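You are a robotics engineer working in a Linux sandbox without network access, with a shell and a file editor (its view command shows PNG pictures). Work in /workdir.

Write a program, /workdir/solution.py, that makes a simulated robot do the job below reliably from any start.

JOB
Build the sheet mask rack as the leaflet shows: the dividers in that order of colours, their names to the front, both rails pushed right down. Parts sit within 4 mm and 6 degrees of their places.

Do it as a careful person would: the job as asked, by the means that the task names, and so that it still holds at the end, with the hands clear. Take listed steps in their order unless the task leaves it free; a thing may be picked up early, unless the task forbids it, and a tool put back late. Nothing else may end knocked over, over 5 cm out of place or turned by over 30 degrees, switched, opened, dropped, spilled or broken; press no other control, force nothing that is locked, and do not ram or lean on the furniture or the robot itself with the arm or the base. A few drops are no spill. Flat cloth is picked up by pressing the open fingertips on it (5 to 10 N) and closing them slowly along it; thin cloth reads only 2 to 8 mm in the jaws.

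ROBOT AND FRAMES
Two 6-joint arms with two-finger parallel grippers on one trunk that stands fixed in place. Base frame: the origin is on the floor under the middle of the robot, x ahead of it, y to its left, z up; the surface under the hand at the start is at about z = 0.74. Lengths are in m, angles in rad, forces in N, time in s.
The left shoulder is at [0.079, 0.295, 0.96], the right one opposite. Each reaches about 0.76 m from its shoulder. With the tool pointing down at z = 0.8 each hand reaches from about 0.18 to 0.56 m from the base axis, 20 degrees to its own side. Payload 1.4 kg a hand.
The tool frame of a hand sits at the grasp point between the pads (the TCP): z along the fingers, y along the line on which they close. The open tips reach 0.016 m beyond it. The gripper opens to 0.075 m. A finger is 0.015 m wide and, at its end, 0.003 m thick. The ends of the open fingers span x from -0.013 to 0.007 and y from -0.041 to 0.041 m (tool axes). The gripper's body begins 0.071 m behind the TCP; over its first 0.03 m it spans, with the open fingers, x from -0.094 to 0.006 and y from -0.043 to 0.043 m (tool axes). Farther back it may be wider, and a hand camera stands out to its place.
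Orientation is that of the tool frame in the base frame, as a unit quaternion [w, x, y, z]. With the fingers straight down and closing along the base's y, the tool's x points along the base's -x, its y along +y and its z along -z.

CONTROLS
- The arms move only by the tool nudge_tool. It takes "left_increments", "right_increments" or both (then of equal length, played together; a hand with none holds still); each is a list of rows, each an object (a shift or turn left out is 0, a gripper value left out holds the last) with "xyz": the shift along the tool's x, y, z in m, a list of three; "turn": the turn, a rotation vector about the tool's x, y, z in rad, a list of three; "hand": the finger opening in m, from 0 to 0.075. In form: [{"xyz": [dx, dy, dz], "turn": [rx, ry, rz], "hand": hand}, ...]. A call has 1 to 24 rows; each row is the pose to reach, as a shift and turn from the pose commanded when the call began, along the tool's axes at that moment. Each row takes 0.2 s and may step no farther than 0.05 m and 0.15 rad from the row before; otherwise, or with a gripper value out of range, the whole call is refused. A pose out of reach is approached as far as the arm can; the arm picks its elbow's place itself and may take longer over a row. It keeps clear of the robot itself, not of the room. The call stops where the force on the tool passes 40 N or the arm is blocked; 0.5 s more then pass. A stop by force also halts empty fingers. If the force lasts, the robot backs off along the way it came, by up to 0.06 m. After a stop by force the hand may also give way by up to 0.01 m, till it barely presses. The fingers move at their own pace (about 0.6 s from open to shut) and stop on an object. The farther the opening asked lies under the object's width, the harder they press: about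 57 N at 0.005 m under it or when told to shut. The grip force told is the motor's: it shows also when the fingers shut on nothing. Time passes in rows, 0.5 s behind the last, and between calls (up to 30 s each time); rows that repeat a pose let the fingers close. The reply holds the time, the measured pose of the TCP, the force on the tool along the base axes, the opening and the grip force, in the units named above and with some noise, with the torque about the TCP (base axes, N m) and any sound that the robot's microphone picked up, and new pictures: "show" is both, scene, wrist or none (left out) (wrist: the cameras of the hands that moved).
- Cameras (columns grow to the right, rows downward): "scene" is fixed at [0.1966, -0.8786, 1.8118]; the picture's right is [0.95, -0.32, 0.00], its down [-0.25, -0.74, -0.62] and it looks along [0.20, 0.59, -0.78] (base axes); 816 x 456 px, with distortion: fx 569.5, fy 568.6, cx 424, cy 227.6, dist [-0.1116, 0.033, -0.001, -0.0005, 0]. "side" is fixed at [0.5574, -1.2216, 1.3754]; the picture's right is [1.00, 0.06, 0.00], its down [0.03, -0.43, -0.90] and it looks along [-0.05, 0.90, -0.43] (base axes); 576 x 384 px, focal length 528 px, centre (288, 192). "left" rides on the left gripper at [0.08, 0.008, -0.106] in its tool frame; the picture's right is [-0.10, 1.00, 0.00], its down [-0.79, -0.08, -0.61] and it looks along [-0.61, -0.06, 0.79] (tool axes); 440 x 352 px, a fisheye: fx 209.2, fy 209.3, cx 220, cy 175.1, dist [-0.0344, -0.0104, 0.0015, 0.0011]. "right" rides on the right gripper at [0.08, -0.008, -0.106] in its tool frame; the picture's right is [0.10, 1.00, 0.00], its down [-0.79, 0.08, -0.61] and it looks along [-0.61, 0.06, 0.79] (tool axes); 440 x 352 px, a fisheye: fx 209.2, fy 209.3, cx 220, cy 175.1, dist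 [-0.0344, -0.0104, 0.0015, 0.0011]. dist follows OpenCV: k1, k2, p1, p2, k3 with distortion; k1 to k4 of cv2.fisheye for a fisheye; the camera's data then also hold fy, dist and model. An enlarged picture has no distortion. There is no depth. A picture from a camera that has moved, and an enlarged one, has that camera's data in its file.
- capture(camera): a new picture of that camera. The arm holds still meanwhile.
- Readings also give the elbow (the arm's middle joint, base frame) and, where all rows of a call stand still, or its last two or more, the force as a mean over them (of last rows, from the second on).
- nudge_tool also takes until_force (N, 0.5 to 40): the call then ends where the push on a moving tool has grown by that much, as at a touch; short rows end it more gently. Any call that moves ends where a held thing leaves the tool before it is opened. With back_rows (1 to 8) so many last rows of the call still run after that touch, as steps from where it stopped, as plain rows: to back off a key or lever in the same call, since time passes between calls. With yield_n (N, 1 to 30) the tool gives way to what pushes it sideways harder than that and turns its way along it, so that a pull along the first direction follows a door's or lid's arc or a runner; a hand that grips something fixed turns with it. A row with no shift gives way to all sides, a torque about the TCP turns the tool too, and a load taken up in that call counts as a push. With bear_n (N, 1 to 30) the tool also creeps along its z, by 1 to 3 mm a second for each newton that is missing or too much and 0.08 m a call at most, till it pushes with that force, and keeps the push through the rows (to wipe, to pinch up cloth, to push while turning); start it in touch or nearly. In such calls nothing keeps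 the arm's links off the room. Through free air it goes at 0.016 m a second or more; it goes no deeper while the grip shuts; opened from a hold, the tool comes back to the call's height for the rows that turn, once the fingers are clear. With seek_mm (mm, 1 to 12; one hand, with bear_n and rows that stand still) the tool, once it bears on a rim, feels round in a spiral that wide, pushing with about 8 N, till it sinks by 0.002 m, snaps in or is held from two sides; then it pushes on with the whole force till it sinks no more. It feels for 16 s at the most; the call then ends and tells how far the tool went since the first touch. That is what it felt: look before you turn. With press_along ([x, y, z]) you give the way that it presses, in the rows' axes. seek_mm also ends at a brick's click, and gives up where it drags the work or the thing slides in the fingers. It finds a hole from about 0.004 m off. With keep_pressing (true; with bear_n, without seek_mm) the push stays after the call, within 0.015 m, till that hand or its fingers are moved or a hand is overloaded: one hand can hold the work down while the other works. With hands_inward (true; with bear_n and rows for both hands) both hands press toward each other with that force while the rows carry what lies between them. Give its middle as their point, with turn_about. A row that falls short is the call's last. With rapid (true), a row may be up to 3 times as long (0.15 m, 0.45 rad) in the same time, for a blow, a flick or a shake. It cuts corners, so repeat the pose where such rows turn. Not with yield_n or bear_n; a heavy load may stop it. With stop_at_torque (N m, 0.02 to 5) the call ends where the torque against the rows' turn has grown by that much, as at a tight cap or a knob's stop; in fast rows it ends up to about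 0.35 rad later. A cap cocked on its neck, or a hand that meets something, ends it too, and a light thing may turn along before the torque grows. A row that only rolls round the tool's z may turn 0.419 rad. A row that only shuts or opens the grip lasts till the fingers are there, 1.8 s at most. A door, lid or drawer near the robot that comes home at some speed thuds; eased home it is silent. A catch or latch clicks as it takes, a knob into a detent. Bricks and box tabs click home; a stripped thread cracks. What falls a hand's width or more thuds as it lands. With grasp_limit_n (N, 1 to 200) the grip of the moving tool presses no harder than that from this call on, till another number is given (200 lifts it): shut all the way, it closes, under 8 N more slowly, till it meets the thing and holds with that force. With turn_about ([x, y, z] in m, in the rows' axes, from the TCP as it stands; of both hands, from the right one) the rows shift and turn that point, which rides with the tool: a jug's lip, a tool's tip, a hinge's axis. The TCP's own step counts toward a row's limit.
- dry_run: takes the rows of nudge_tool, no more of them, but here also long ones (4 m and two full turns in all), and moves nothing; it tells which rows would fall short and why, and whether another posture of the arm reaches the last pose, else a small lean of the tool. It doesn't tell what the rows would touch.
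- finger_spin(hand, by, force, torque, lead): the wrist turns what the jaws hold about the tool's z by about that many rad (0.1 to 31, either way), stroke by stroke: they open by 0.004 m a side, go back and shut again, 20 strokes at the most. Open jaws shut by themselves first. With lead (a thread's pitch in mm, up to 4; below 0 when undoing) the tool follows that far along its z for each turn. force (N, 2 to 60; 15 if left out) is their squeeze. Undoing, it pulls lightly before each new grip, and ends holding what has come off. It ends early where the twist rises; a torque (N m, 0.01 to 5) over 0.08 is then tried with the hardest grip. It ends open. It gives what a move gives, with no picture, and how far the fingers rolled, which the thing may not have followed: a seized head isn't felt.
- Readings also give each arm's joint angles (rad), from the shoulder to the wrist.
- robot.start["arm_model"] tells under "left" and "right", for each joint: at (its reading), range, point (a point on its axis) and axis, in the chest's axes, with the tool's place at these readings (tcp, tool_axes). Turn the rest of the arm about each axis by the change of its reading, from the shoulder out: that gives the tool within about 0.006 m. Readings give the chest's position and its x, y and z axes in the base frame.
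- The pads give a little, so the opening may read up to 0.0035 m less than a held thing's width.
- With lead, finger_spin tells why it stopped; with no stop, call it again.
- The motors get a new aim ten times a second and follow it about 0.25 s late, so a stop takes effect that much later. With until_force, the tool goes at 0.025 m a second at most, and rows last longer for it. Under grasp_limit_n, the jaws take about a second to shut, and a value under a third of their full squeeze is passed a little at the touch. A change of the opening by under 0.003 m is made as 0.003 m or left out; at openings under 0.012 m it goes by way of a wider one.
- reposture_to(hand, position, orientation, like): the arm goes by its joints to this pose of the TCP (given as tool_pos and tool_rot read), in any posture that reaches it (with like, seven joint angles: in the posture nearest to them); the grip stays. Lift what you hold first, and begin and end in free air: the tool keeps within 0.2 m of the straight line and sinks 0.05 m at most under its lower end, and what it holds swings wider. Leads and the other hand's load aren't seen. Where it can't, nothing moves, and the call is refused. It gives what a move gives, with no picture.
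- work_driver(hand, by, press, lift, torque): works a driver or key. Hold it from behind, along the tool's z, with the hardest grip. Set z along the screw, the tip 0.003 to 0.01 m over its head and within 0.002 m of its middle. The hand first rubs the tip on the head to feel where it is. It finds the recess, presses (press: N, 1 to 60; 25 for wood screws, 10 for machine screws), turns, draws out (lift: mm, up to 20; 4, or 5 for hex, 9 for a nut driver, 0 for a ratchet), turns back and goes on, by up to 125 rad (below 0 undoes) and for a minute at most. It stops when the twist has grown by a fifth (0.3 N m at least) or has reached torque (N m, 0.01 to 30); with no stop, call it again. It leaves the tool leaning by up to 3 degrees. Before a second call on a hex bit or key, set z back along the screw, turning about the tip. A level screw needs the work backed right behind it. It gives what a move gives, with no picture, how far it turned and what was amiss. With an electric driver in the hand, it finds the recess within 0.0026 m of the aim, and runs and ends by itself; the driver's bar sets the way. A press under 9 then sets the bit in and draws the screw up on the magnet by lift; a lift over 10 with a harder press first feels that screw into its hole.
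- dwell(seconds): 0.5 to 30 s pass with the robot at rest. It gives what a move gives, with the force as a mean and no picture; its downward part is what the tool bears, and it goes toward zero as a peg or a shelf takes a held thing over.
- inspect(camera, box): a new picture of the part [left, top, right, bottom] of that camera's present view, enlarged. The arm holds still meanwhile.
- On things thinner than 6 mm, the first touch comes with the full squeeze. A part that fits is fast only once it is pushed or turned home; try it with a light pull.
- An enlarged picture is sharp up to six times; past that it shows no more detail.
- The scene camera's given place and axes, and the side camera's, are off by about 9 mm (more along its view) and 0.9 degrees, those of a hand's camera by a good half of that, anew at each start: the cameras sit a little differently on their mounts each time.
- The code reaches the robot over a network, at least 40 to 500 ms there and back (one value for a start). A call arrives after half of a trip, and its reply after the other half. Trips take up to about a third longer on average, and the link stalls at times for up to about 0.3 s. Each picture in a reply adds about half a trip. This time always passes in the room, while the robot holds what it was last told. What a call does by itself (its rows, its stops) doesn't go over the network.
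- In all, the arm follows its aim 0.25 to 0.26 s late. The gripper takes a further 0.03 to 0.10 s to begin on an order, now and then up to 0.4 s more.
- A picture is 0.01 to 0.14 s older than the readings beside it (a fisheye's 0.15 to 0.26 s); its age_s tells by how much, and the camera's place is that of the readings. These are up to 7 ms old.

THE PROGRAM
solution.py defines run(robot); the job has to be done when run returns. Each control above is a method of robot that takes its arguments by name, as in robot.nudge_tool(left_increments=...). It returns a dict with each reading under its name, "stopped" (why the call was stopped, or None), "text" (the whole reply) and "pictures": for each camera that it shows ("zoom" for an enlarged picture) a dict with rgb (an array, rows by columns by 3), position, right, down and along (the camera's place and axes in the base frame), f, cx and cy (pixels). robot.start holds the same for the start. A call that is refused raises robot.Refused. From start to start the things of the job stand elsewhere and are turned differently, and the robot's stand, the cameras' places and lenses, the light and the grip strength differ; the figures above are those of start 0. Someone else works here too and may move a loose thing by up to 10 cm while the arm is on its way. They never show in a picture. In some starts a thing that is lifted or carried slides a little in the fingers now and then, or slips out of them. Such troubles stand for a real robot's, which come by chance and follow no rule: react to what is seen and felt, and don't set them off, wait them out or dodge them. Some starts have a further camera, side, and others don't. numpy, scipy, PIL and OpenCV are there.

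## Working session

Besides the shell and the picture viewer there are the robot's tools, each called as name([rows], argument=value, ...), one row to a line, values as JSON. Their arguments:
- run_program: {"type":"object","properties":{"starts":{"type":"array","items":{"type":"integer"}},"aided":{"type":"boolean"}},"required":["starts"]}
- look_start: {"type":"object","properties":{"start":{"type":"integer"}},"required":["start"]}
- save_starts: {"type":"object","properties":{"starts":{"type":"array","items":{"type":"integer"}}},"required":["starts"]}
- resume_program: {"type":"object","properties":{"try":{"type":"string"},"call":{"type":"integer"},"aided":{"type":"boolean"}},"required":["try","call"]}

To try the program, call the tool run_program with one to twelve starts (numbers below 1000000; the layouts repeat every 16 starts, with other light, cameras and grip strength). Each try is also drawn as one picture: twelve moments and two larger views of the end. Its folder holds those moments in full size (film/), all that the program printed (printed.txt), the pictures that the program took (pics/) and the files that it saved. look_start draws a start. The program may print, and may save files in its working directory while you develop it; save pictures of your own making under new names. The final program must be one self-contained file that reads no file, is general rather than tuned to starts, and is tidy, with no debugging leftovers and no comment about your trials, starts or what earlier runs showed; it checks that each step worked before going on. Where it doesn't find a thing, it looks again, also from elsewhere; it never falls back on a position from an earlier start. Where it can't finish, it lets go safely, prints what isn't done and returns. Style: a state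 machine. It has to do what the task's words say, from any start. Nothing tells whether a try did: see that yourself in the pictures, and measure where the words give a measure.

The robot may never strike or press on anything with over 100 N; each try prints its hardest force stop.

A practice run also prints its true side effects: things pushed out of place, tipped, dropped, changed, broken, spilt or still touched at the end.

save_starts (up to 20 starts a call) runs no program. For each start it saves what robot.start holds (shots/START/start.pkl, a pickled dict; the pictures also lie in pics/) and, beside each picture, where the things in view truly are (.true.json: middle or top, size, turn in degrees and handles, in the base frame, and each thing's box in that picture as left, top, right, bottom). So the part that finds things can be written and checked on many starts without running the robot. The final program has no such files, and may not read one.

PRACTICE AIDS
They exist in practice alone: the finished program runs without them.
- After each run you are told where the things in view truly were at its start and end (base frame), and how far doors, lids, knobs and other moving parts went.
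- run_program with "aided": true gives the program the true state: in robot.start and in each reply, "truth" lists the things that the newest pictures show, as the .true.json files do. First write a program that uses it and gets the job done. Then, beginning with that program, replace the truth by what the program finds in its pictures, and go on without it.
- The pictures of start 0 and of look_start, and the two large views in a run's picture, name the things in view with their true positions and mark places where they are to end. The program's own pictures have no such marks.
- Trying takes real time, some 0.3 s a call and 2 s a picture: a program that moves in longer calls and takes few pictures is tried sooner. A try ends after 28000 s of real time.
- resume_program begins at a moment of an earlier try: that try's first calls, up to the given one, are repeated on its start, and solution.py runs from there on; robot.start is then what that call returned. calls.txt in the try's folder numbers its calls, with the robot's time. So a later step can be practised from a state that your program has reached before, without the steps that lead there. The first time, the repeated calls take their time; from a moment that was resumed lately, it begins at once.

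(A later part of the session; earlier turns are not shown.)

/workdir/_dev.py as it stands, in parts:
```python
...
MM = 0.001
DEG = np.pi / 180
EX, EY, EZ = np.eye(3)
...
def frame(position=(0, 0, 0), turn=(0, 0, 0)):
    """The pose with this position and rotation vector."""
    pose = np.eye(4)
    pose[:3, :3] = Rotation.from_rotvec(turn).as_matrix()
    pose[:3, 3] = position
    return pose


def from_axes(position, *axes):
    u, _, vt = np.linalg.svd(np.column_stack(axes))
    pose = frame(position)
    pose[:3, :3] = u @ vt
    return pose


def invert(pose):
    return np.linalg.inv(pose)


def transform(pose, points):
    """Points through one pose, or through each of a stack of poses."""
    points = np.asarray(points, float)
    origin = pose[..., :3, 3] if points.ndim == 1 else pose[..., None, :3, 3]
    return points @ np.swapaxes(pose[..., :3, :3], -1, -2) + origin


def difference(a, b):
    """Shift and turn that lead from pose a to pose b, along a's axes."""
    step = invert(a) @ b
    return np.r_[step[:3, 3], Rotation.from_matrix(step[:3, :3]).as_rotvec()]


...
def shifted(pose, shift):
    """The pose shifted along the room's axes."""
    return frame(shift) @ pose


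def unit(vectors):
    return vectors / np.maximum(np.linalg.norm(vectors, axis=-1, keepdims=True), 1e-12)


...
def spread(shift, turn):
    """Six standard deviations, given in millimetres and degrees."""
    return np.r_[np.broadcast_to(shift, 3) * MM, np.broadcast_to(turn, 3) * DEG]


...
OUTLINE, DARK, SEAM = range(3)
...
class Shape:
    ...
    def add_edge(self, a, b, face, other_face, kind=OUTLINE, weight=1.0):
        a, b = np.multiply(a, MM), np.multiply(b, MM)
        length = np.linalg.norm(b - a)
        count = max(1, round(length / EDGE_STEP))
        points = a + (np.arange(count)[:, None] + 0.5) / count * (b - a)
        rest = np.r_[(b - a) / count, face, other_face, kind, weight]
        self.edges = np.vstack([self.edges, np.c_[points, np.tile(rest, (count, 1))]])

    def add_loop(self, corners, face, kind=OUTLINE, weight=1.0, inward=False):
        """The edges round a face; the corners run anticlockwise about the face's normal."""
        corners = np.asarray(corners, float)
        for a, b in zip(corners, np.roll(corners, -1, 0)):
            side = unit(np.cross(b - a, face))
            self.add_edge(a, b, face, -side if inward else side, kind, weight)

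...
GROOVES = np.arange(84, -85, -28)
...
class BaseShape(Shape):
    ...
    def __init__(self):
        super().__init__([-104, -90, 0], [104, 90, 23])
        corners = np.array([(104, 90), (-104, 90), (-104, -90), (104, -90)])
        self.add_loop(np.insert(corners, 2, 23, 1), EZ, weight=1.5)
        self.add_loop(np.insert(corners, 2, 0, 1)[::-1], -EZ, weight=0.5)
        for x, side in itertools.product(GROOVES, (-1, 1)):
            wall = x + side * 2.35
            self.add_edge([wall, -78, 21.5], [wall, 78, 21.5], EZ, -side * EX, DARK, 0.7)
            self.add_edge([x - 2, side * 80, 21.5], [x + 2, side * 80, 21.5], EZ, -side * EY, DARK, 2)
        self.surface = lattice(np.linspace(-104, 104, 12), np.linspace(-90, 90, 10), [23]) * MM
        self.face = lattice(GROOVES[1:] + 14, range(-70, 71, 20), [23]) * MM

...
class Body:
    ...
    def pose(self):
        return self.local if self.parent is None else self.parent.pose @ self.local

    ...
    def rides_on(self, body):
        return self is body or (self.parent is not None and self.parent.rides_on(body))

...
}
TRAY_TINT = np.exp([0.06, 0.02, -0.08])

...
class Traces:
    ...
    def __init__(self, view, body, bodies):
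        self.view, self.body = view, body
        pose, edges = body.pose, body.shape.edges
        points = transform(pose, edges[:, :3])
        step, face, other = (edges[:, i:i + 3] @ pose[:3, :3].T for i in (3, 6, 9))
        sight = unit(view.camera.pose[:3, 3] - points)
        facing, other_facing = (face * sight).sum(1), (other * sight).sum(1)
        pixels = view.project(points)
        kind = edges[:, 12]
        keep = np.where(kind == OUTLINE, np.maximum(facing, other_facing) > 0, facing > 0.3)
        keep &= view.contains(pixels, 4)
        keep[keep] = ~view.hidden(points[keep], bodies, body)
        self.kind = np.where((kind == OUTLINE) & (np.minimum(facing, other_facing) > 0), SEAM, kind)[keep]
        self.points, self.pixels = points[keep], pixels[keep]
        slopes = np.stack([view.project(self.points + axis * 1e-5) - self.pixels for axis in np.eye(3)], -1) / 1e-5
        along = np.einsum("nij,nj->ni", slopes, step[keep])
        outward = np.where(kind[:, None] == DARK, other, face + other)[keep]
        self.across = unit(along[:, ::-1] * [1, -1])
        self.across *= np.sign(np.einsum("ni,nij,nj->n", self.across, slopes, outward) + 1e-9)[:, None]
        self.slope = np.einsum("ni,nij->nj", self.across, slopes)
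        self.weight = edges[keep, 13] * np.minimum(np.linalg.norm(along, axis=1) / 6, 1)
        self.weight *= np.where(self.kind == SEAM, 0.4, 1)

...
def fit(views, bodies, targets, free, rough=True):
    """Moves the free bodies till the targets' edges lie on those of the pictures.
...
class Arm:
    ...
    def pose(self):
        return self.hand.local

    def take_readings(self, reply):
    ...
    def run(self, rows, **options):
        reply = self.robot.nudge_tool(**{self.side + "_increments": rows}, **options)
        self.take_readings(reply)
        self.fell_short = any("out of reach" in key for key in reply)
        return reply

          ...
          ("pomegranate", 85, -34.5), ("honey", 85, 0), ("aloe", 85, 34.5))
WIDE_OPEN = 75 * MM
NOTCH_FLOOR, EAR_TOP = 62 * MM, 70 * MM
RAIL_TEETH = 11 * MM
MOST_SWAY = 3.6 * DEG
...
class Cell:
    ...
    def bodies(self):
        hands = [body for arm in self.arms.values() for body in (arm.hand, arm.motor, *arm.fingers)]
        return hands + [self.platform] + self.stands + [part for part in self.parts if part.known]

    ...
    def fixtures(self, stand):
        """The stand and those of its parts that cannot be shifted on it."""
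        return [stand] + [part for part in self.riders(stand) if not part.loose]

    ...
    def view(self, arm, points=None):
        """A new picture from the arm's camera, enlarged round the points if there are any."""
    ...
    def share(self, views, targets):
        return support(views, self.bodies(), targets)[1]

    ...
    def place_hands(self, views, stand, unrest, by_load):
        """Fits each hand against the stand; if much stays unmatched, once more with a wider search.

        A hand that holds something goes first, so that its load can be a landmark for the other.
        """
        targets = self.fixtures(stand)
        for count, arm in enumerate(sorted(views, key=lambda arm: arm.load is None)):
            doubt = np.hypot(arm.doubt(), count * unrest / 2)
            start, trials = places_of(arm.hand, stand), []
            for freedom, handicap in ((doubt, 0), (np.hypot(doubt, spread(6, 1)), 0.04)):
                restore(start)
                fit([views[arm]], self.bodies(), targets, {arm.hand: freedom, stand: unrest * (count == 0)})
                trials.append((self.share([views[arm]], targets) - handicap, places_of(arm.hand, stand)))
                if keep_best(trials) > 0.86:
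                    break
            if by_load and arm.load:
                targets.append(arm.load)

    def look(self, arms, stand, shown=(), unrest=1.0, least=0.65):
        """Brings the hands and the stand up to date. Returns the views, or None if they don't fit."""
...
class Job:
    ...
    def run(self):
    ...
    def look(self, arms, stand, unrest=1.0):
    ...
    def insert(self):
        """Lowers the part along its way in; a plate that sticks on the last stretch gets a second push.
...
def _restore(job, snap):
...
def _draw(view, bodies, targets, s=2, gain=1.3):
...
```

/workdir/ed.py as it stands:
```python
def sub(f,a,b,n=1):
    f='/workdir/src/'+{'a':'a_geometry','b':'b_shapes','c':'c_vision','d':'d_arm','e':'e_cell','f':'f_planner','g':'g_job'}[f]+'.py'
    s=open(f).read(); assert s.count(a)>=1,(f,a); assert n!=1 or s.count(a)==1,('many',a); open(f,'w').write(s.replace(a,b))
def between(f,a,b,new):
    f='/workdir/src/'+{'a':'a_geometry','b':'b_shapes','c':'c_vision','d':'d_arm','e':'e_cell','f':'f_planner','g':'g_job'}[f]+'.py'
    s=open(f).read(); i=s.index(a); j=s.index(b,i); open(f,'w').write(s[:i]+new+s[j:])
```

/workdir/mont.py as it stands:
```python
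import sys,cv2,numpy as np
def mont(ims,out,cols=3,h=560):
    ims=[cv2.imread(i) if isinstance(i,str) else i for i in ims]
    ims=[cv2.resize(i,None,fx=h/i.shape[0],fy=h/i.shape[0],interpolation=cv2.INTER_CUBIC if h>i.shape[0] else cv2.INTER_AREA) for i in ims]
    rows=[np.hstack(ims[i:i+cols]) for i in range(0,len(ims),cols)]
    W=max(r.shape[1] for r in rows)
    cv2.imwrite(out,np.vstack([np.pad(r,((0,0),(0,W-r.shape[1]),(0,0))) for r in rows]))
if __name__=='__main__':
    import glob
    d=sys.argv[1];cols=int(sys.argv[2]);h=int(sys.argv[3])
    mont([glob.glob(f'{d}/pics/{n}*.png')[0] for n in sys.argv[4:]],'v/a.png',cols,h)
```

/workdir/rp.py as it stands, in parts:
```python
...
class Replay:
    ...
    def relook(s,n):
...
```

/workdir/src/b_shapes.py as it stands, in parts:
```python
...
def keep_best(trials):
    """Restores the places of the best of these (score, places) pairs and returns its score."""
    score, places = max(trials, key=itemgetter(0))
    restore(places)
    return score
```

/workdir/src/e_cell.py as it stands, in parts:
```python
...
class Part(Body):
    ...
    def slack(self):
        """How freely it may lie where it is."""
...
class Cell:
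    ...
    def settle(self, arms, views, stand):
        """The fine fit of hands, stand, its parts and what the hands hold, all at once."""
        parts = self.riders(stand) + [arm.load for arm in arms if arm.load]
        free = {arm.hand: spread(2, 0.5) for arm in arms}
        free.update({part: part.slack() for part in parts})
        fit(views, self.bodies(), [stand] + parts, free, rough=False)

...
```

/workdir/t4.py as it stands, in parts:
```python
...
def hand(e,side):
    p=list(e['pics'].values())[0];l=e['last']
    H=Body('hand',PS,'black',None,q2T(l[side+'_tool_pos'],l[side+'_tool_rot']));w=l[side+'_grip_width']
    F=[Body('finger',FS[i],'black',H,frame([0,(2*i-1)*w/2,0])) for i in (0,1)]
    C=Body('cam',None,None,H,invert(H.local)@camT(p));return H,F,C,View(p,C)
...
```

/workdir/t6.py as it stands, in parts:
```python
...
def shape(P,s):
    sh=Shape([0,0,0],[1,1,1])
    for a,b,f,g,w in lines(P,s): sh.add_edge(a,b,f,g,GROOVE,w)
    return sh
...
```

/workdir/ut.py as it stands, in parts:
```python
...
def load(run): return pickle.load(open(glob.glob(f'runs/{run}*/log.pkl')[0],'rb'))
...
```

```bash
cd /workdir && cat > t46.py <<'EOF'
import sys,rp
from rp import *
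import _dev
rows=[]
for d in sorted(glob.glob('/workdir/runs/029*')+glob.glob('/workdir/runs/024*')):
    R=Replay(d.split('/')[-1]);S=R.log['snaps']
    for i,b in enumerate(S):
        if b[1]!='insert': continue
        _dev._restore(R.job,b[3]);j=R.job;p=j.part;c=R.cell
        if p.is_rail or j.tries or c.setbacks: continue
        T=[t for n in (b[0]-1,b[0]) for t in R.log['calls'][n][2].get('truth') or []]
        B=[t for t in T if t['name']=='grooved base'];P=[t for t in T if t['name']==p.name]
        if not B or not P: continue
        tb=frame([*B[0]['centre'][:2],B[0]['centre'][2]-.0115],EZ*np.radians(B[0]['yaw']+90))
        mid=(p.shape.low+p.shape.high)/2
        e=(transform(invert(c.base.pose)@p.pose,mid)-transform(invert(tb),P[0]['centre']))/MM
        eye=transform(invert(p.pose),j.watcher.camera.pose[:3,3])-mid
        rows.append((abs(unit(eye)[0]),d[-2:],p.name[:4],round(j.berth[0,3]*1e3),e.round(1),np.linalg.norm(eye).round(2)))
rows.sort(key=lambda r:r[0])
for r in rows[:14]: print('%.2f'%r[0],*r[1:])
C=np.array([r[0] for r in rows]);E=np.array([r[4] for r in rows])
for a,b in((0,.3),(.3,.4),(.4,.5),(.5,.6),(.6,.7),(.7,1)):
    k=(C>=a)&(C<b)
    if k.any(): print(a,b,k.sum(),'mean',E[k].mean(0).round(1),'rms',np.sqrt((E[k]**2).mean(0)).round(1),'max',np.abs(E[k]).max(0))
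EOF
python3 t46.py; grep -n -B2 -A6 " 86 look" runs/029_start80/trace.txt | cut -c1-200
```

```text
0.43 45 aloe -84 [-0.1  1.4  1.8] 0.44
0.44 29 aloe -84 [ 0.3 -0.9 -0.9] 0.44
0.44 93 aloe -84 [ 0.1 -0.5 -1.5] 0.44
0.46 92 back -84 [-2.   2.8  2.1] 0.45
0.55 45 pome -28 [ 0.4  0.  -0.8] 0.29
0.55 29 pome -28 [0.8 0.  0.1] 0.29
0.55 29 cucu 28 [ 1.7 -0.4 -1. ] 0.44
0.55 29 hone -56 [ 1.3 -0.6  0.3] 0.35
0.56 74 aloe -84 [ 0.1  0.7 -0.8] 0.44
0.56 37 aloe -84 [ 0.4 -0.5 -0.6] 0.44
0.56 91 hone -56 [ 0.4 -1.5 -0.3] 0.29
0.56 45 hone -56 [ 0.9 -0.1 -0.6] 0.35
0.57 67 aloe -84 [ 0.6 -0.7 -0.6] 0.44
0.59 93 blue 0 [ 1.9  0.5 -1.5] 0.35
0.4 0.5 4 mean [-0.4  0.7  0.4] rms [1.  1.6 1.6] max [2.  2.8 2.1]
0.5 0.6 10 mean [ 0.8 -0.3 -0.6] rms [1.  0.7 0.8] max [1.9 1.5 1.5]
0.6 0.7 64 mean [ 0.3  0.  -0.6] rms [0.8 0.5 0.7] max [1.8 1.3 1.7]
0.7 1 96 mean [ 0.6  0.  -0.9] rms [1.  0.5 1. ] max [2.2 1.5 1.8]
32-      82 look ok base 1.4/0.3 Rhand 3.8/0.4 [r 646 0.91] off [-168.3    -0.64    0.02    0.      3.58    0.02]
33-      84 look ok base 1.5/0.2 Rhand 0.3/0.2 [r 632 0.91] off [-168.29   -0.44    0.02   -0.      3.57   -0.02]
34:      86 look ok base 0.4/0.0 Rhand 0.5/0.1 [r 529 0.95] off [-168.21   -0.5     0.01   -0.      3.43   -0.01]
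35- 90 t168 cpu45 CARRY back plate right y-15 z96 h+1 l-30
36- 90 t168 cpu45 APPROACH back plate right y-15 z96 h+1 l-30
37- 92 t176 cpu47 ALIGN back plate right y-15 z96 h+1 l-30
38-      94 look ok base 3.6/0.2 Rhand 2.3/1.2 Lhand 2.7/0.3 load 1.3/0.4 [l 244 0.98] (102 0.96) [r 345 0.97] (72 0.95) off [-23.11   3.39  76.71  -0.16   1.62   0.37]
39-      98 look ok base 1.5/0.0 Rhand 0.6/0.1 Lhand 2.4/0.3 load 2.0/0.2 [l 206 0.98] (96 0.96) [r 436 0.97] (71 0.94) off [-1.56  2.48 21.11  2.92 -0.11  0.02]
40-      102 look ok base 1.1/0.1 Rhand 0.4/0.1 Lhand 1.1/0.2 load 0.9/0.3 [l 211 0.96] (96 0.95) [r 420 0.99] (72 0.95) off [ 0.2   3.4  23.78  3.35  0.37  0.02]
```

```bash
cd /workdir && cat > t47.py <<'EOF'
import sys,rp
from rp import *
R=Replay('030_start92');name,res,views=R.relook(124)
c=R.cell;p=R.job.part
T=[t for n in (123,124) for t in R.log['calls'][n][2].get('truth') or []]
print([t for t in T if t['name'] in('grooved base','back plate')][:2])
v=views[0];print(v.size,v.focal)
im=_dev._draw(v,c.bodies(),[c.base,p],s=3,gain=2.6) if False else rp._dev._draw(v,c.bodies(),[c.base,p],s=3,gain=2.6)
h,w=im.shape[:2]
cv2.imwrite('v/a.png',cv2.resize(im[int(h*.1):int(h*.75),int(w*.08):int(w*.95)],(1300,971),interpolation=cv2.INTER_AREA))
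EOF
python3 t47.py
```

```text
[{'name': 'grooved base', 'centre': [0.455, -0.18, 0.751], 'size': [0.18, 0.208, 0.023], 'yaw': -80.0, 'tilt': 0, 'foot_top_z': [0.74, 0.763]}, {'name': 'back plate', 'centre': [0.375, -0.196, 0.835], 'size': [0.158, 0.004, 0.135], 'yaw': -79.0, 'tilt': 3, 'foot_top_z': [0.763, 0.907]}]
[440 440] [657.2 657.2]
```

View /workdir/v/a.png

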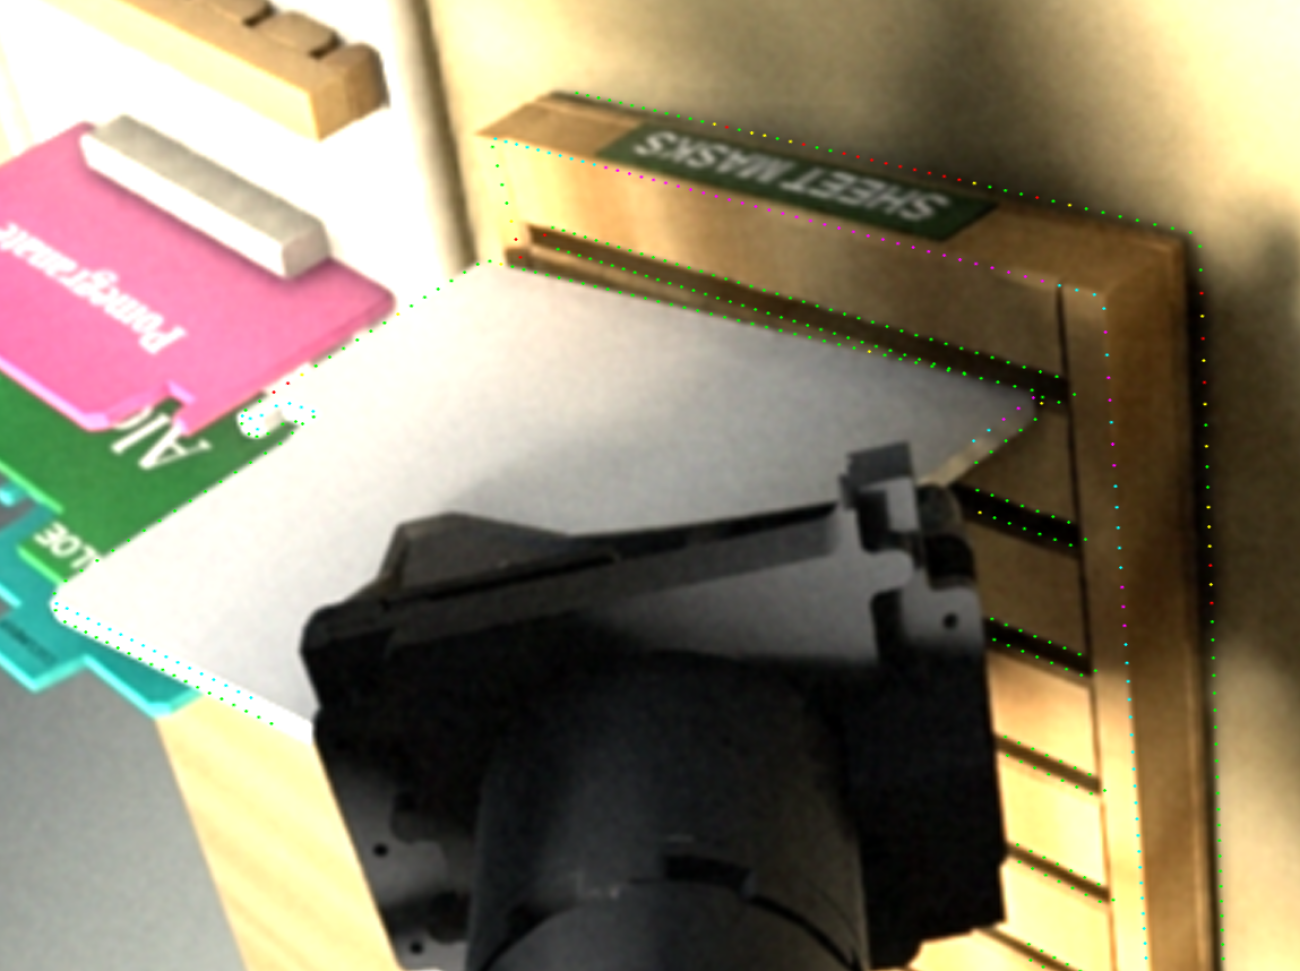

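```bash
cd /workdir && cat > chain.py <<'EOF'
"""python3 chain.py VARIANT : replays every first align (all its looks) with the present code; error of the held part vs truth"""
import os;os.environ['OMP_NUM_THREADS']=os.environ['OPENBLAS_NUM_THREADS']='1'
import sys,rp
from rp import *
import _dev,multiprocessing as mp
cv2.setNumThreads(1)
def work(run):
    R=Replay(run);S=[s for s in R.log['snaps'] if not s[1].startswith('cell.')];rows=[]
    for z,a,b in zip([(0,'approach')]+S,S,S[1:]):
        if a[1]!='align' or z[1]!='approach' or b[1]!='insert': continue
        _dev._restore(R.job,a[3]);j=R.job;p=j.part;c=R.cell;R.n=a[0]
        if p.is_rail and not RAILS: continue
        low=1
        while R.n<b[0]:
            name,kw,r=R.log['calls'][R.n+1]
            if name=='inspect':
                V=c.look([j.watcher,j.arm],c.base,[p])
                if V is None: low=0
                else: low=min(low,c.share(V[:1],c.fixtures(c.base)))
            else:
                R.n+=1;c.arms['left' if 'left_increments' in kw else 'right'].take_readings(r)
        T=[t for n in (b[0]-1,b[0]) for t in R.log['calls'][n][2].get('truth') or []]
        B=[t for t in T if t['name']=='grooved base'];P=[t for t in T if t['name']==p.name or p.is_rail and 'rail' in t['name']]
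        if not B or not P: continue
        tb=frame([*B[0]['centre'][:2],B[0]['centre'][2]-.0115],EZ*np.radians(B[0]['yaw']+90))
        m=transform(invert(c.base.pose)@p.pose,(p.shape.low+p.shape.high)/2)
        e=min((m-transform(invert(tb),t['centre']) for t in P),key=np.linalg.norm)/MM
        rows.append((run[:3]+run[-3:],a[0],p.name[:4],e.round(1),round(low,2)))
    return rows
RAILS=len(sys.argv)>2
if __name__=='__main__':
    runs=[d.split('/')[-1] for pat in sys.argv[1].split(',') for d in sorted(glob.glob(f'/workdir/runs/{pat}*'))]
    rows=sum(mp.Pool(2).map(work,runs,1),[])
    E=np.array([r[3] for r in rows]);print(len(rows),'mean',E.mean(0).round(2),'sd',E.std(0).round(2),'share',np.percentile([r[4] for r in rows],[2,10,50]).round(2))
    for r in sorted(rows,key=lambda r:-np.linalg.norm(r[3]-np.median(E,0)))[:6]: print('  ',*r)
EOF
time python3 chain.py 029,025_start76,030
```

```text
97 mean [ 0.2   0.32 -0.54] sd [1.01 1.37 1.  ] share [0.83 0.88 0.93]
   029t92 233 back [-2.5  5.9  2.8] 0.86
   030t92 162 back [-2.2  5.3  3. ] 0.83
   029t92 304 back [-2.1  5.1  2.7] 0.85
   029t92 157 back [-1.5  5.4  2.4] 0.84
   030t92 75 back [-2.7  4.6  2.1] 0.83
   029t92 388 back [-2.   3.2  2.8] 0.85
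real	4m35.016s
user	8m43.830s
sys	0m1.069s
```

```bash
cd /workdir && cp -r src src_bak_ctx10 && python3 - <<'EOF'
from ed import *
sub('b','''        self.add_loop(np.insert(corners, 2, 0, 1)[::-1], -EZ, weight=0.5)
        for x, side in itertools.product(GROOVES, (-1, 1)):''','''        import os; VAR = os.environ.get("VAR", "")
        if "b" in VAR:
            for a, b in zip(corners, np.roll(corners, -1, 0)):
                self.add_edge([*a, 0], [*b, 0], unit(np.cross([*(b - a), 0], EZ)), -EZ, DARK, 0.7)
        else:
            self.add_loop(np.insert(corners, 2, 0, 1)[::-1], -EZ, weight=0.5)
        if "s" in VAR:
            for side in (-1, 1):
                self.add_edge([-104, side * 80, 23], [104, side * 80, 23], EZ, -side * EY, DARK, 0.7)
        for x, side in itertools.product(GROOVES, (-1, 1)):''')
EOF
for v in "" s b; do echo "VAR=$v"; VAR=$v python3 chain.py 029_start92,025_start76,029_start93,030 | head -5; done
```

```text
VAR=
19 mean [-0.54  2.    0.57] sd [1.45 2.21 1.63] share [0.3  0.83 0.88]
   029t92 233 back [-2.5  5.9  2.8] 0.86
   030t92 162 back [-2.2  5.3  3. ] 0.83
   029t92 304 back [-2.1  5.1  2.7] 0.85
   029t92 157 back [-1.5  5.4  2.4] 0.84
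VAR=s
19 mean [-0.74  1.96  0.72] sd [1.36 2.31 1.44] share [0.3  0.83 0.89]
   030t92 162 back [-2.   6.6  2.2] 0.83
   029t92 233 back [-2.6  5.2  2.8] 0.85
   029t92 157 back [-1.6  5.   2.5] 0.84
   029t92 304 back [-2.2  4.4  2.7] 0.85
VAR=b
19 mean [-0.62  1.16  1.19] sd [1.49 3.02 2.31] share [0.   0.   0.68]
   030t92 162 back [-2.8 -8.   5.5] 0.82
   029t92 388 back [-2.2  5.2  4.3] 0
   029t92 233 back [-2.1  6.2  2.2] 0
   029t92 157 back [-0.9  4.2  5.1] 0
```

```bash
cd /workdir && cat > t47.py <<'EOF'
import sys,rp
from rp import *
R=Replay('030_start92');name,res,views=R.relook(124)
c=R.cell;p=R.job.part;L=c.arms['left'];v=views[0]
rng=np.random.default_rng(1);h0=L.pose;p0=p.local;out=[]
mid=(p.shape.low+p.shape.high)/2
ref=transform(invert(c.base.pose)@p.pose,mid)
for k in range(24):
    # turn the camera about the base's middle and move it along its view
    cam=h0@L.camera.local;piv=frame(c.base.pose[:3,3])
    cam=piv@frame(rng.normal(0,.002,3),rng.normal(0,1.2*DEG,3))@invert(piv)@cam@frame(EZ*rng.normal(0,.012))
    L.hand.local=cam@invert(L.camera.local) if k else h0
    fit([v],c.bodies(),[c.base],{L.hand:spread(15,2)},rough=False)
    fit([v],c.bodies(),[c.base],{L.hand:spread(15,2)},rough=False)
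    s=c.share([v],[c.base]);out.append((s,L.pose))
out.sort(key=lambda o:-o[0])
for s,h in out[:8]: print(round(s,3),(transform(invert(c.base.pose),(h@L.camera.local)[:3,3])-transform(invert(c.base.pose),(h0@L.camera.local)[:3,3]))/MM)
L.hand.local=h0;print('own',c.share([v],[c.base]),'cam',transform(invert(c.base.pose),(h0@L.camera.local)[:3,3]))
L.hand.local=out[0][1]
im=rp._dev._draw(v,c.bodies(),[c.base],s=3,gain=1.7)
h,w=im.shape[:2]
cv2.imwrite('v/a.png',cv2.resize(im[int(h*.1):int(h*.95),int(w*.3):int(w*.95)],(858,1122),interpolation=cv2.INTER_AREA))
EOF
python3 t47.py; echo; VAR=s python3 t47.py
```

```text
0.865 [-2.62 -9.62 -0.03]
0.865 [-2.62 -9.61 -0.05]
0.864 [-2.61 -9.6  -0.05]
0.864 [-2.65 -9.57 -0.11]
0.827 [ 3.54  7.04 -0.95]
0.824 [ 1.61  1.53 -0.62]
0.824 [ 1.6   1.53 -0.64]
0.824 [ 1.59  1.54 -0.68]
own 0.8251831644482124 cam [-0.28  0.36  0.29]

0.881 [ -3.22 -10.44   0.65]
0.881 [ -3.25 -10.46   0.65]
0.881 [ -3.22 -10.45   0.66]
0.881 [ -3.25 -10.46   0.65]
0.854 [ 3.25  6.84 -0.65]
0.848 [ 0.79  1.06 -0.08]
0.848 [ 0.75  1.05 -0.07]
0.843 [ 0.68  0.75 -0.04]
own 0.8406330884262269 cam [-0.28  0.36  0.29]
```

View /workdir/v/a.png

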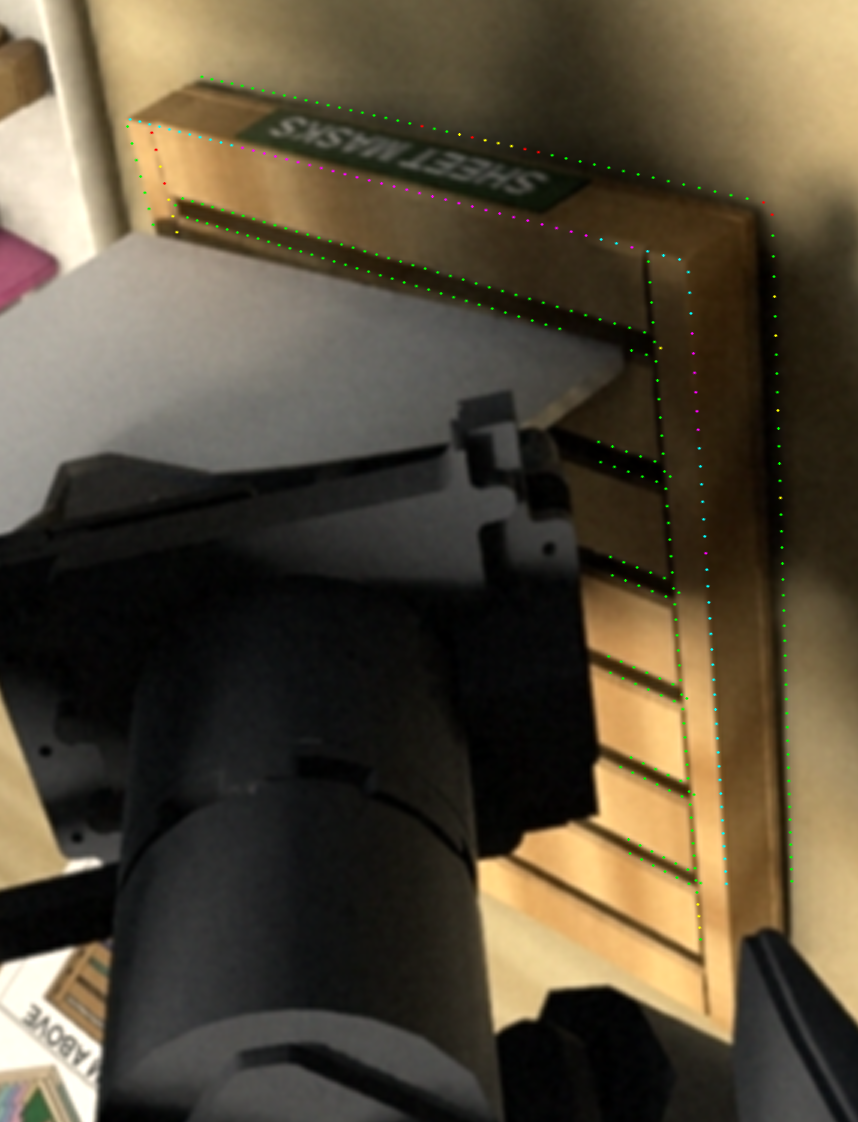

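```bash
cd /workdir && cp src_bak_ctx10/b_shapes.py src/ && python3 - <<'EOF'
from ed import *
sub('e','''(np.hypot(doubt, spread(6, 1)), 0.04)):''','''(np.hypot(doubt, spread(*WIDE[:2])), WIDE[2])):''')
sub('e','''if keep_best(trials) > 0.86:''','''if keep_best(trials) > WIDE[3]:''')
sub('e','''WIDE_OPEN = 75 * MM
''','''WIDE_OPEN = 75 * MM
import os; WIDE = eval(os.environ.get("VAR", "6, 1, .04, .86"))
''')
EOF
for v in "6,1,.015,.9" "10,1.5,.015,.95" ; do echo "VAR=$v"; VAR=$v python3 chain.py 029_start92,025_start76,029_start93,030 | head -7; done
```

```text
VAR=6,1,.015,.9
19 mean [-0.53  2.05  0.52] sd [1.43 2.29 1.56] share [0.3  0.83 0.88]
   029t92 233 back [-2.5  5.9  2.8] 0.86
   030t92 162 back [-1.9  6.2  2. ] 0.85
   029t92 304 back [-2.1  5.1  2.7] 0.85
   029t92 157 back [-1.5  5.4  2.4] 0.84
   030t92 75 back [-2.7  4.6  2.1] 0.83
   029t92 388 back [-2.   3.2  2.8] 0.85
VAR=10,1.5,.015,.95
19 mean [-0.53  2.09  0.51] sd [1.43 2.38 1.56] share [0.3  0.83 0.88]
   030t92 162 back [-1.9  7.1  1.9] 0.87
   029t92 233 back [-2.5  5.9  2.8] 0.86
   029t92 304 back [-2.1  5.1  2.7] 0.85
   029t92 157 back [-1.5  5.4  2.4] 0.84
   030t92 75 back [-2.7  4.6  2.1] 0.83
   029t92 388 back [-2.   3.2  2.8] 0.85
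```

```bash
cd /workdir && cp src_bak_ctx10/e_cell.py src/ && cat > t47.py <<'EOF'
import sys,rp
from rp import *
R=Replay('030_start92');name,res,views=R.relook(124)
c=R.cell;p=R.job.part;L=c.arms['left'];A=c.arms['right'];v,w=views
mid=(p.shape.low+p.shape.high)/2
T=R.log['calls'][124][2]['truth'];B=[t for t in T if t['name']=='grooved base'][0];P=[t for t in T if t['name']==p.name][0]
tb=frame([*B['centre'][:2],B['centre'][2]-.0115],EZ*np.radians(B['yaw']+90));tm=transform(invert(tb),P['centre'])
def err(t): print(t,(transform(invert(c.base.pose)@p.pose,mid)-tm)/MM,'in hand',difference(np.eye(4),invert(A.pose)@p.pose@frame(mid))[:3]/MM, 'tilt',np.degrees(p.local[1,1:3]),[round(c.share([u],[b]),2) for u in views for b in (c.base,p)])
err('as is');p0=p.local;h0=A.pose;l0=L.pose
for k in range(3): fit([w],c.bodies(),[c.base,p],{A.hand:spread(2,.5),p:p.slack()},rough=False)
err('right only')
im1=rp._dev._draw(w,c.bodies(),[c.base,p],s=3,gain=.9)
p.local=p0;A.hand.local=h0
p.local=invert(A.pose)@shifted(p.pose,c.base.pose[:3,:3]@(tm-transform(invert(c.base.pose)@p.pose,mid)));err('truth')
im2=rp._dev._draw(w,c.bodies(),[c.base,p],s=3,gain=.9)
for k in range(3): fit([v],c.bodies(),[c.base,p],{L.hand:spread(10,2)},rough=k==0)
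err('left refit');print((transform(invert(c.base.pose),(L.pose@L.camera.local)[:3,3])-transform(invert(c.base.pose),(l0@L.camera.local)[:3,3]))/MM)
for k in range(3): c.settle([L,A],views,c.base);err('settle')
cv2.imwrite('v/a.png',np.hstack([im[180:1150,700:1020] for im in (im1,im2)]))
EOF
python3 t47.py
```

```text
as is [-2.35  4.68  3.79] in hand [-9.33  0.91 23.37] tilt [ 0.16 -1.36] [np.float64(0.83), np.float64(0.93), np.float64(0.98), np.float64(0.97)]
right only [-2.8   0.92 -0.34] in hand [-9.86  1.4  28.65] tilt [ 0.2  -1.64] [np.float64(0.82), np.float64(0.42), np.float64(0.98), np.float64(0.97)]
truth [ 0. -0. -0.] in hand [-9.25 -1.34 29.43] tilt [ 0.16 -1.36] [np.float64(0.82), np.float64(0.88), np.float64(0.98), np.float64(0.21)]
left refit [ 0. -0. -0.] in hand [-9.25 -1.34 29.43] tilt [ 0.16 -1.36] [np.float64(0.84), np.float64(0.93), np.float64(0.98), np.float64(0.21)]
[-2.88 -8.6   3.2 ]
settle [ 1.23 -1.57 -1.24] in hand [-8.95 -2.74 30.83] tilt [ 0.27 -1.43] [np.float64(0.86), np.float64(0.94), np.float64(0.97), np.float64(0.58)]
settle [ 1.33 -1.55 -1.46] in hand [-9.12 -2.81 30.95] tilt [ 0.23 -1.34] [np.float64(0.86), np.float64(0.94), np.float64(0.97), np.float64(0.59)]
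settle [ 1.37 -1.61 -1.55] in hand [-9.19 -2.85 31.09] tilt [ 0.22 -1.3 ] [np.float64(0.86), np.float64(0.94), np.float64(0.97), np.float64(0.58)]
```

View /workdir/v/a.png

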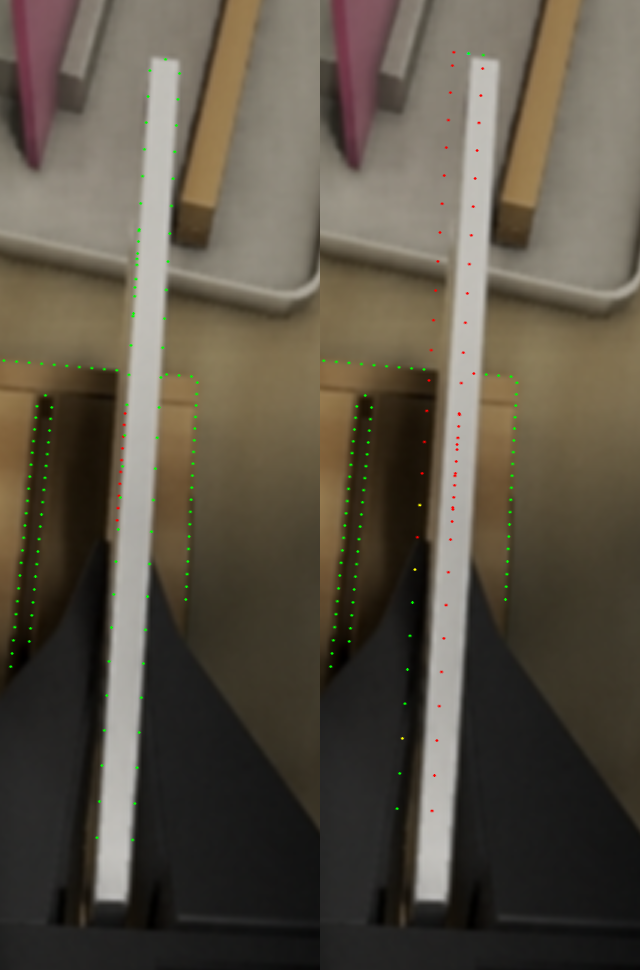

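```bash
cd /workdir && python3 - <<'EOF'
from ed import *
sub('c','''np.maximum(facing, other_facing) > 0, facing > 0.3)''','''np.maximum(facing, other_facing) > GRAZING * body.rides_on(view.camera.parent), facing > 0.3)''')
sub('c','''TRAY_TINT =''','''import os; VAR = os.environ.get("VAR", ""); GRAZING = 0.1 * ("g" in VAR)
TRAY_TINT =''')
s=open('chain.py').read()
s=s.replace("        low=1\n","""        low=1
        if 'f' in os.environ.get('VAR',''):
            g=invert(p.local);t=frame(turn=np.cross(g[:3,1],EX*np.sign(g[0,1])))[:3,:3];p.local=invert(from_axes(g[:3,3]*[0,1,1],*(t@g[:3,:3]).T))
""").replace("e.round(1),round(low,2))","e.round(1),round(low,2),np.degrees(p.local[1,1:3]).round(1))")
s=s.replace("    for r in sorted(rows,key","    print('tilt rms',np.sqrt((np.array([r[5] for r in rows])**2).mean(0)));pickle.dump(rows,open('/tmp/chain_%s.pkl'%os.environ.get('VAR',''),'wb'))\n    for r in sorted(rows,key")
open('chain.py','w').write(s)
EOF
for v in f gf ; do echo "VAR=$v"; VAR=$v python3 chain.py 029,025_start76,030; done
```

```text
VAR=f
97 mean [ 0.19  0.33 -0.53] sd [1.01 1.39 1.03] share [0.83 0.88 0.93]
tilt rms [0.29 0.48]
   029t92 233 back [-2.5  5.9  2.8] 0.86 [-0.1 -1.2]
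   030t92 162 back [-2.1  5.7  3. ] 0.84 [-0.  -1.4]
   029t92 304 back [-2.3  5.1  3.4] 0.85 [ 0.1 -1.4]
   029t92 157 back [-1.5  5.5  2.5] 0.84 [-0.1 -1.2]
   030t92 75 back [-2.7  4.6  2.1] 0.83 [-0.1 -1.2]
   029t92 388 back [-2.   3.2  2.8] 0.85 [ 0.1 -1.4]
VAR=gf
97 mean [ 0.17  0.1  -0.56] sd [0.87 0.84 0.67] share [0.82 0.88 0.93]
tilt rms [0.29 0.38]
   029t92 233 back [-1.7  4.1  1.2] 0.87 [ 0.2 -0.5]
   029t79 75 back [-2.5  1.  -0.1] 0.92 [ 0.3 -0.2]
   029t92 304 back [-1.2  1.8  1.2] 0.85 [ 0.3 -0.6]
   025t76 170 back [-0.4  2.5  0.8] 0.88 [ 0.2 -0.1]
   025t76 92 back [-0.5  2.4  0.4] 0.89 [ 0.2 -0.1]
   030t92 162 back [-1.1  1.7  0.6] 0.82 [ 0.3 -0.5]
```

```bash
cd /workdir && python3 - <<'EOF'
from ed import *
sub('c','''GRAZING * body.rides_on(view.camera.parent)''','''GRAZING * ("G" in VAR or body.rides_on(view.camera.parent))''')
EOF
VAR=gGf python3 chain.py 029,025_start76,030; python3 - <<'EOF'
import pickle,numpy as np
for v in('f','gf','gGf'):
    r=pickle.load(open(f'/tmp/chain_{v}.pkl','rb'));E=np.array([x[3] for x in r if x[0][-2:] not in('92','76')]);print(v,len(E),E.mean(0).round(2),E.std(0).round(2),np.abs(E-E.mean(0)).max(0).round(1))
EOF
cat regress.py
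```

```text
97 mean [ 0.17  0.1  -0.58] sd [0.87 0.84 0.67] share [0.82 0.88 0.93]
tilt rms [0.29 0.38]
   029t92 233 back [-1.7  4.1  1.2] 0.87 [ 0.2 -0.5]
   029t79 75 back [-2.5  1.  -0.1] 0.92 [ 0.3 -0.2]
   029t92 304 back [-1.2  1.8  1.2] 0.85 [ 0.3 -0.6]
   025t76 170 back [-0.4  2.5  0.8] 0.88 [ 0.2 -0.1]
   025t76 92 back [-0.5  2.4  0.4] 0.89 [ 0.2 -0.1]
   030t92 162 back [-1.1  1.7  0.6] 0.82 [ 0.3 -0.5]
f 85 [ 0.42 -0.08 -0.83] [0.77 0.53 0.46] [2.6 1.4 1.2]
gf 85 [ 0.31 -0.1  -0.71] [0.8  0.54 0.55] [2.8 1.4 1.3]
gGf 85 [ 0.32 -0.11 -0.72] [0.8  0.54 0.55] [2.8 1.4 1.3]
"""python3 regress.py RUN [from to]: replays every look with the present code; prints weak or wrong ones"""
import sys,rp,time
from rp import *
R=Replay(sys.argv[1]);lo,hi=(int(sys.argv[2]),int(sys.argv[3])) if len(sys.argv)>2 else (0,1e9)
errs=[];t0=time.time();cnt=0;sh=[]
for a in R.log['snaps']:
    if a[1] not in('cell.look','cell.look_at_load') or not lo<=a[0]<=hi: continue
    R.at(a[0]+1,True);c=R.cell;p=R.job.part;L={x.load:x.load.local for x in c.arms.values() if x.load}
    name,res,views=R.relook(a[0]+1);n=R.n;cnt+=1;msg=''
    bad=not res
    for b,l in L.items():
        d=difference(l,b.local)/spread(1,1);s=support(views,c.bodies(),[b])[1];msg+=' load %.0f/%.0f s%.2f'%(np.linalg.norm(d[:3]),np.linalg.norm(d[3:]),s)
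        bad|=np.abs(d).max()>5 or s<.78
    if name=='cell.look':
        stand=rp._dev._objects(R.job)[a[2][0][1][1]]
        for v in views:
            s=support([v],c.bodies(),c.fixtures(stand));msg+=' [%s %.0f %.2f]'%(v.camera.name[0],*s);bad|=s[1]<.8;sh.append(s[1])
        T=[t for k in range(a[0]+1,n+1) for t in R.log['calls'][k][2].get('truth') or []]
        B=[t for t in T if t['name']=='grooved base'];P=[t for t in T if p and(t['name']==p.name or p.is_rail and 'rail' in t['name'])]
        if B and P and stand is c.base and p.known and (p.parent is c.base or p in L and len(views)>1):
            tb=frame([*B[0]['centre'][:2],B[0]['centre'][2]-.0115],EZ*np.radians(B[0]['yaw']+90))
            m=transform(invert(c.base.pose)@p.pose,(p.shape.low+p.shape.high)/2)
            e=min((m-transform(invert(tb),t['centre']) for t in P),key=np.linalg.norm)/MM
            errs.append(e);msg+=' err %s'%e.round(1);bad|=np.abs(e).max()>3
    if bad: print(n,name[5:],'ok' if res else 'FAIL',p and p.name[:9],msg,flush=True)
errs=np.array(errs);print(cnt,'looks %.1fs each; mean share %.3f;'%((time.time()-t0)/cnt,np.mean(sh)),len(errs),'median',np.median(errs,0).round(1),'p90',np.percentile(np.abs(errs),90,axis=0).round(1))
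```

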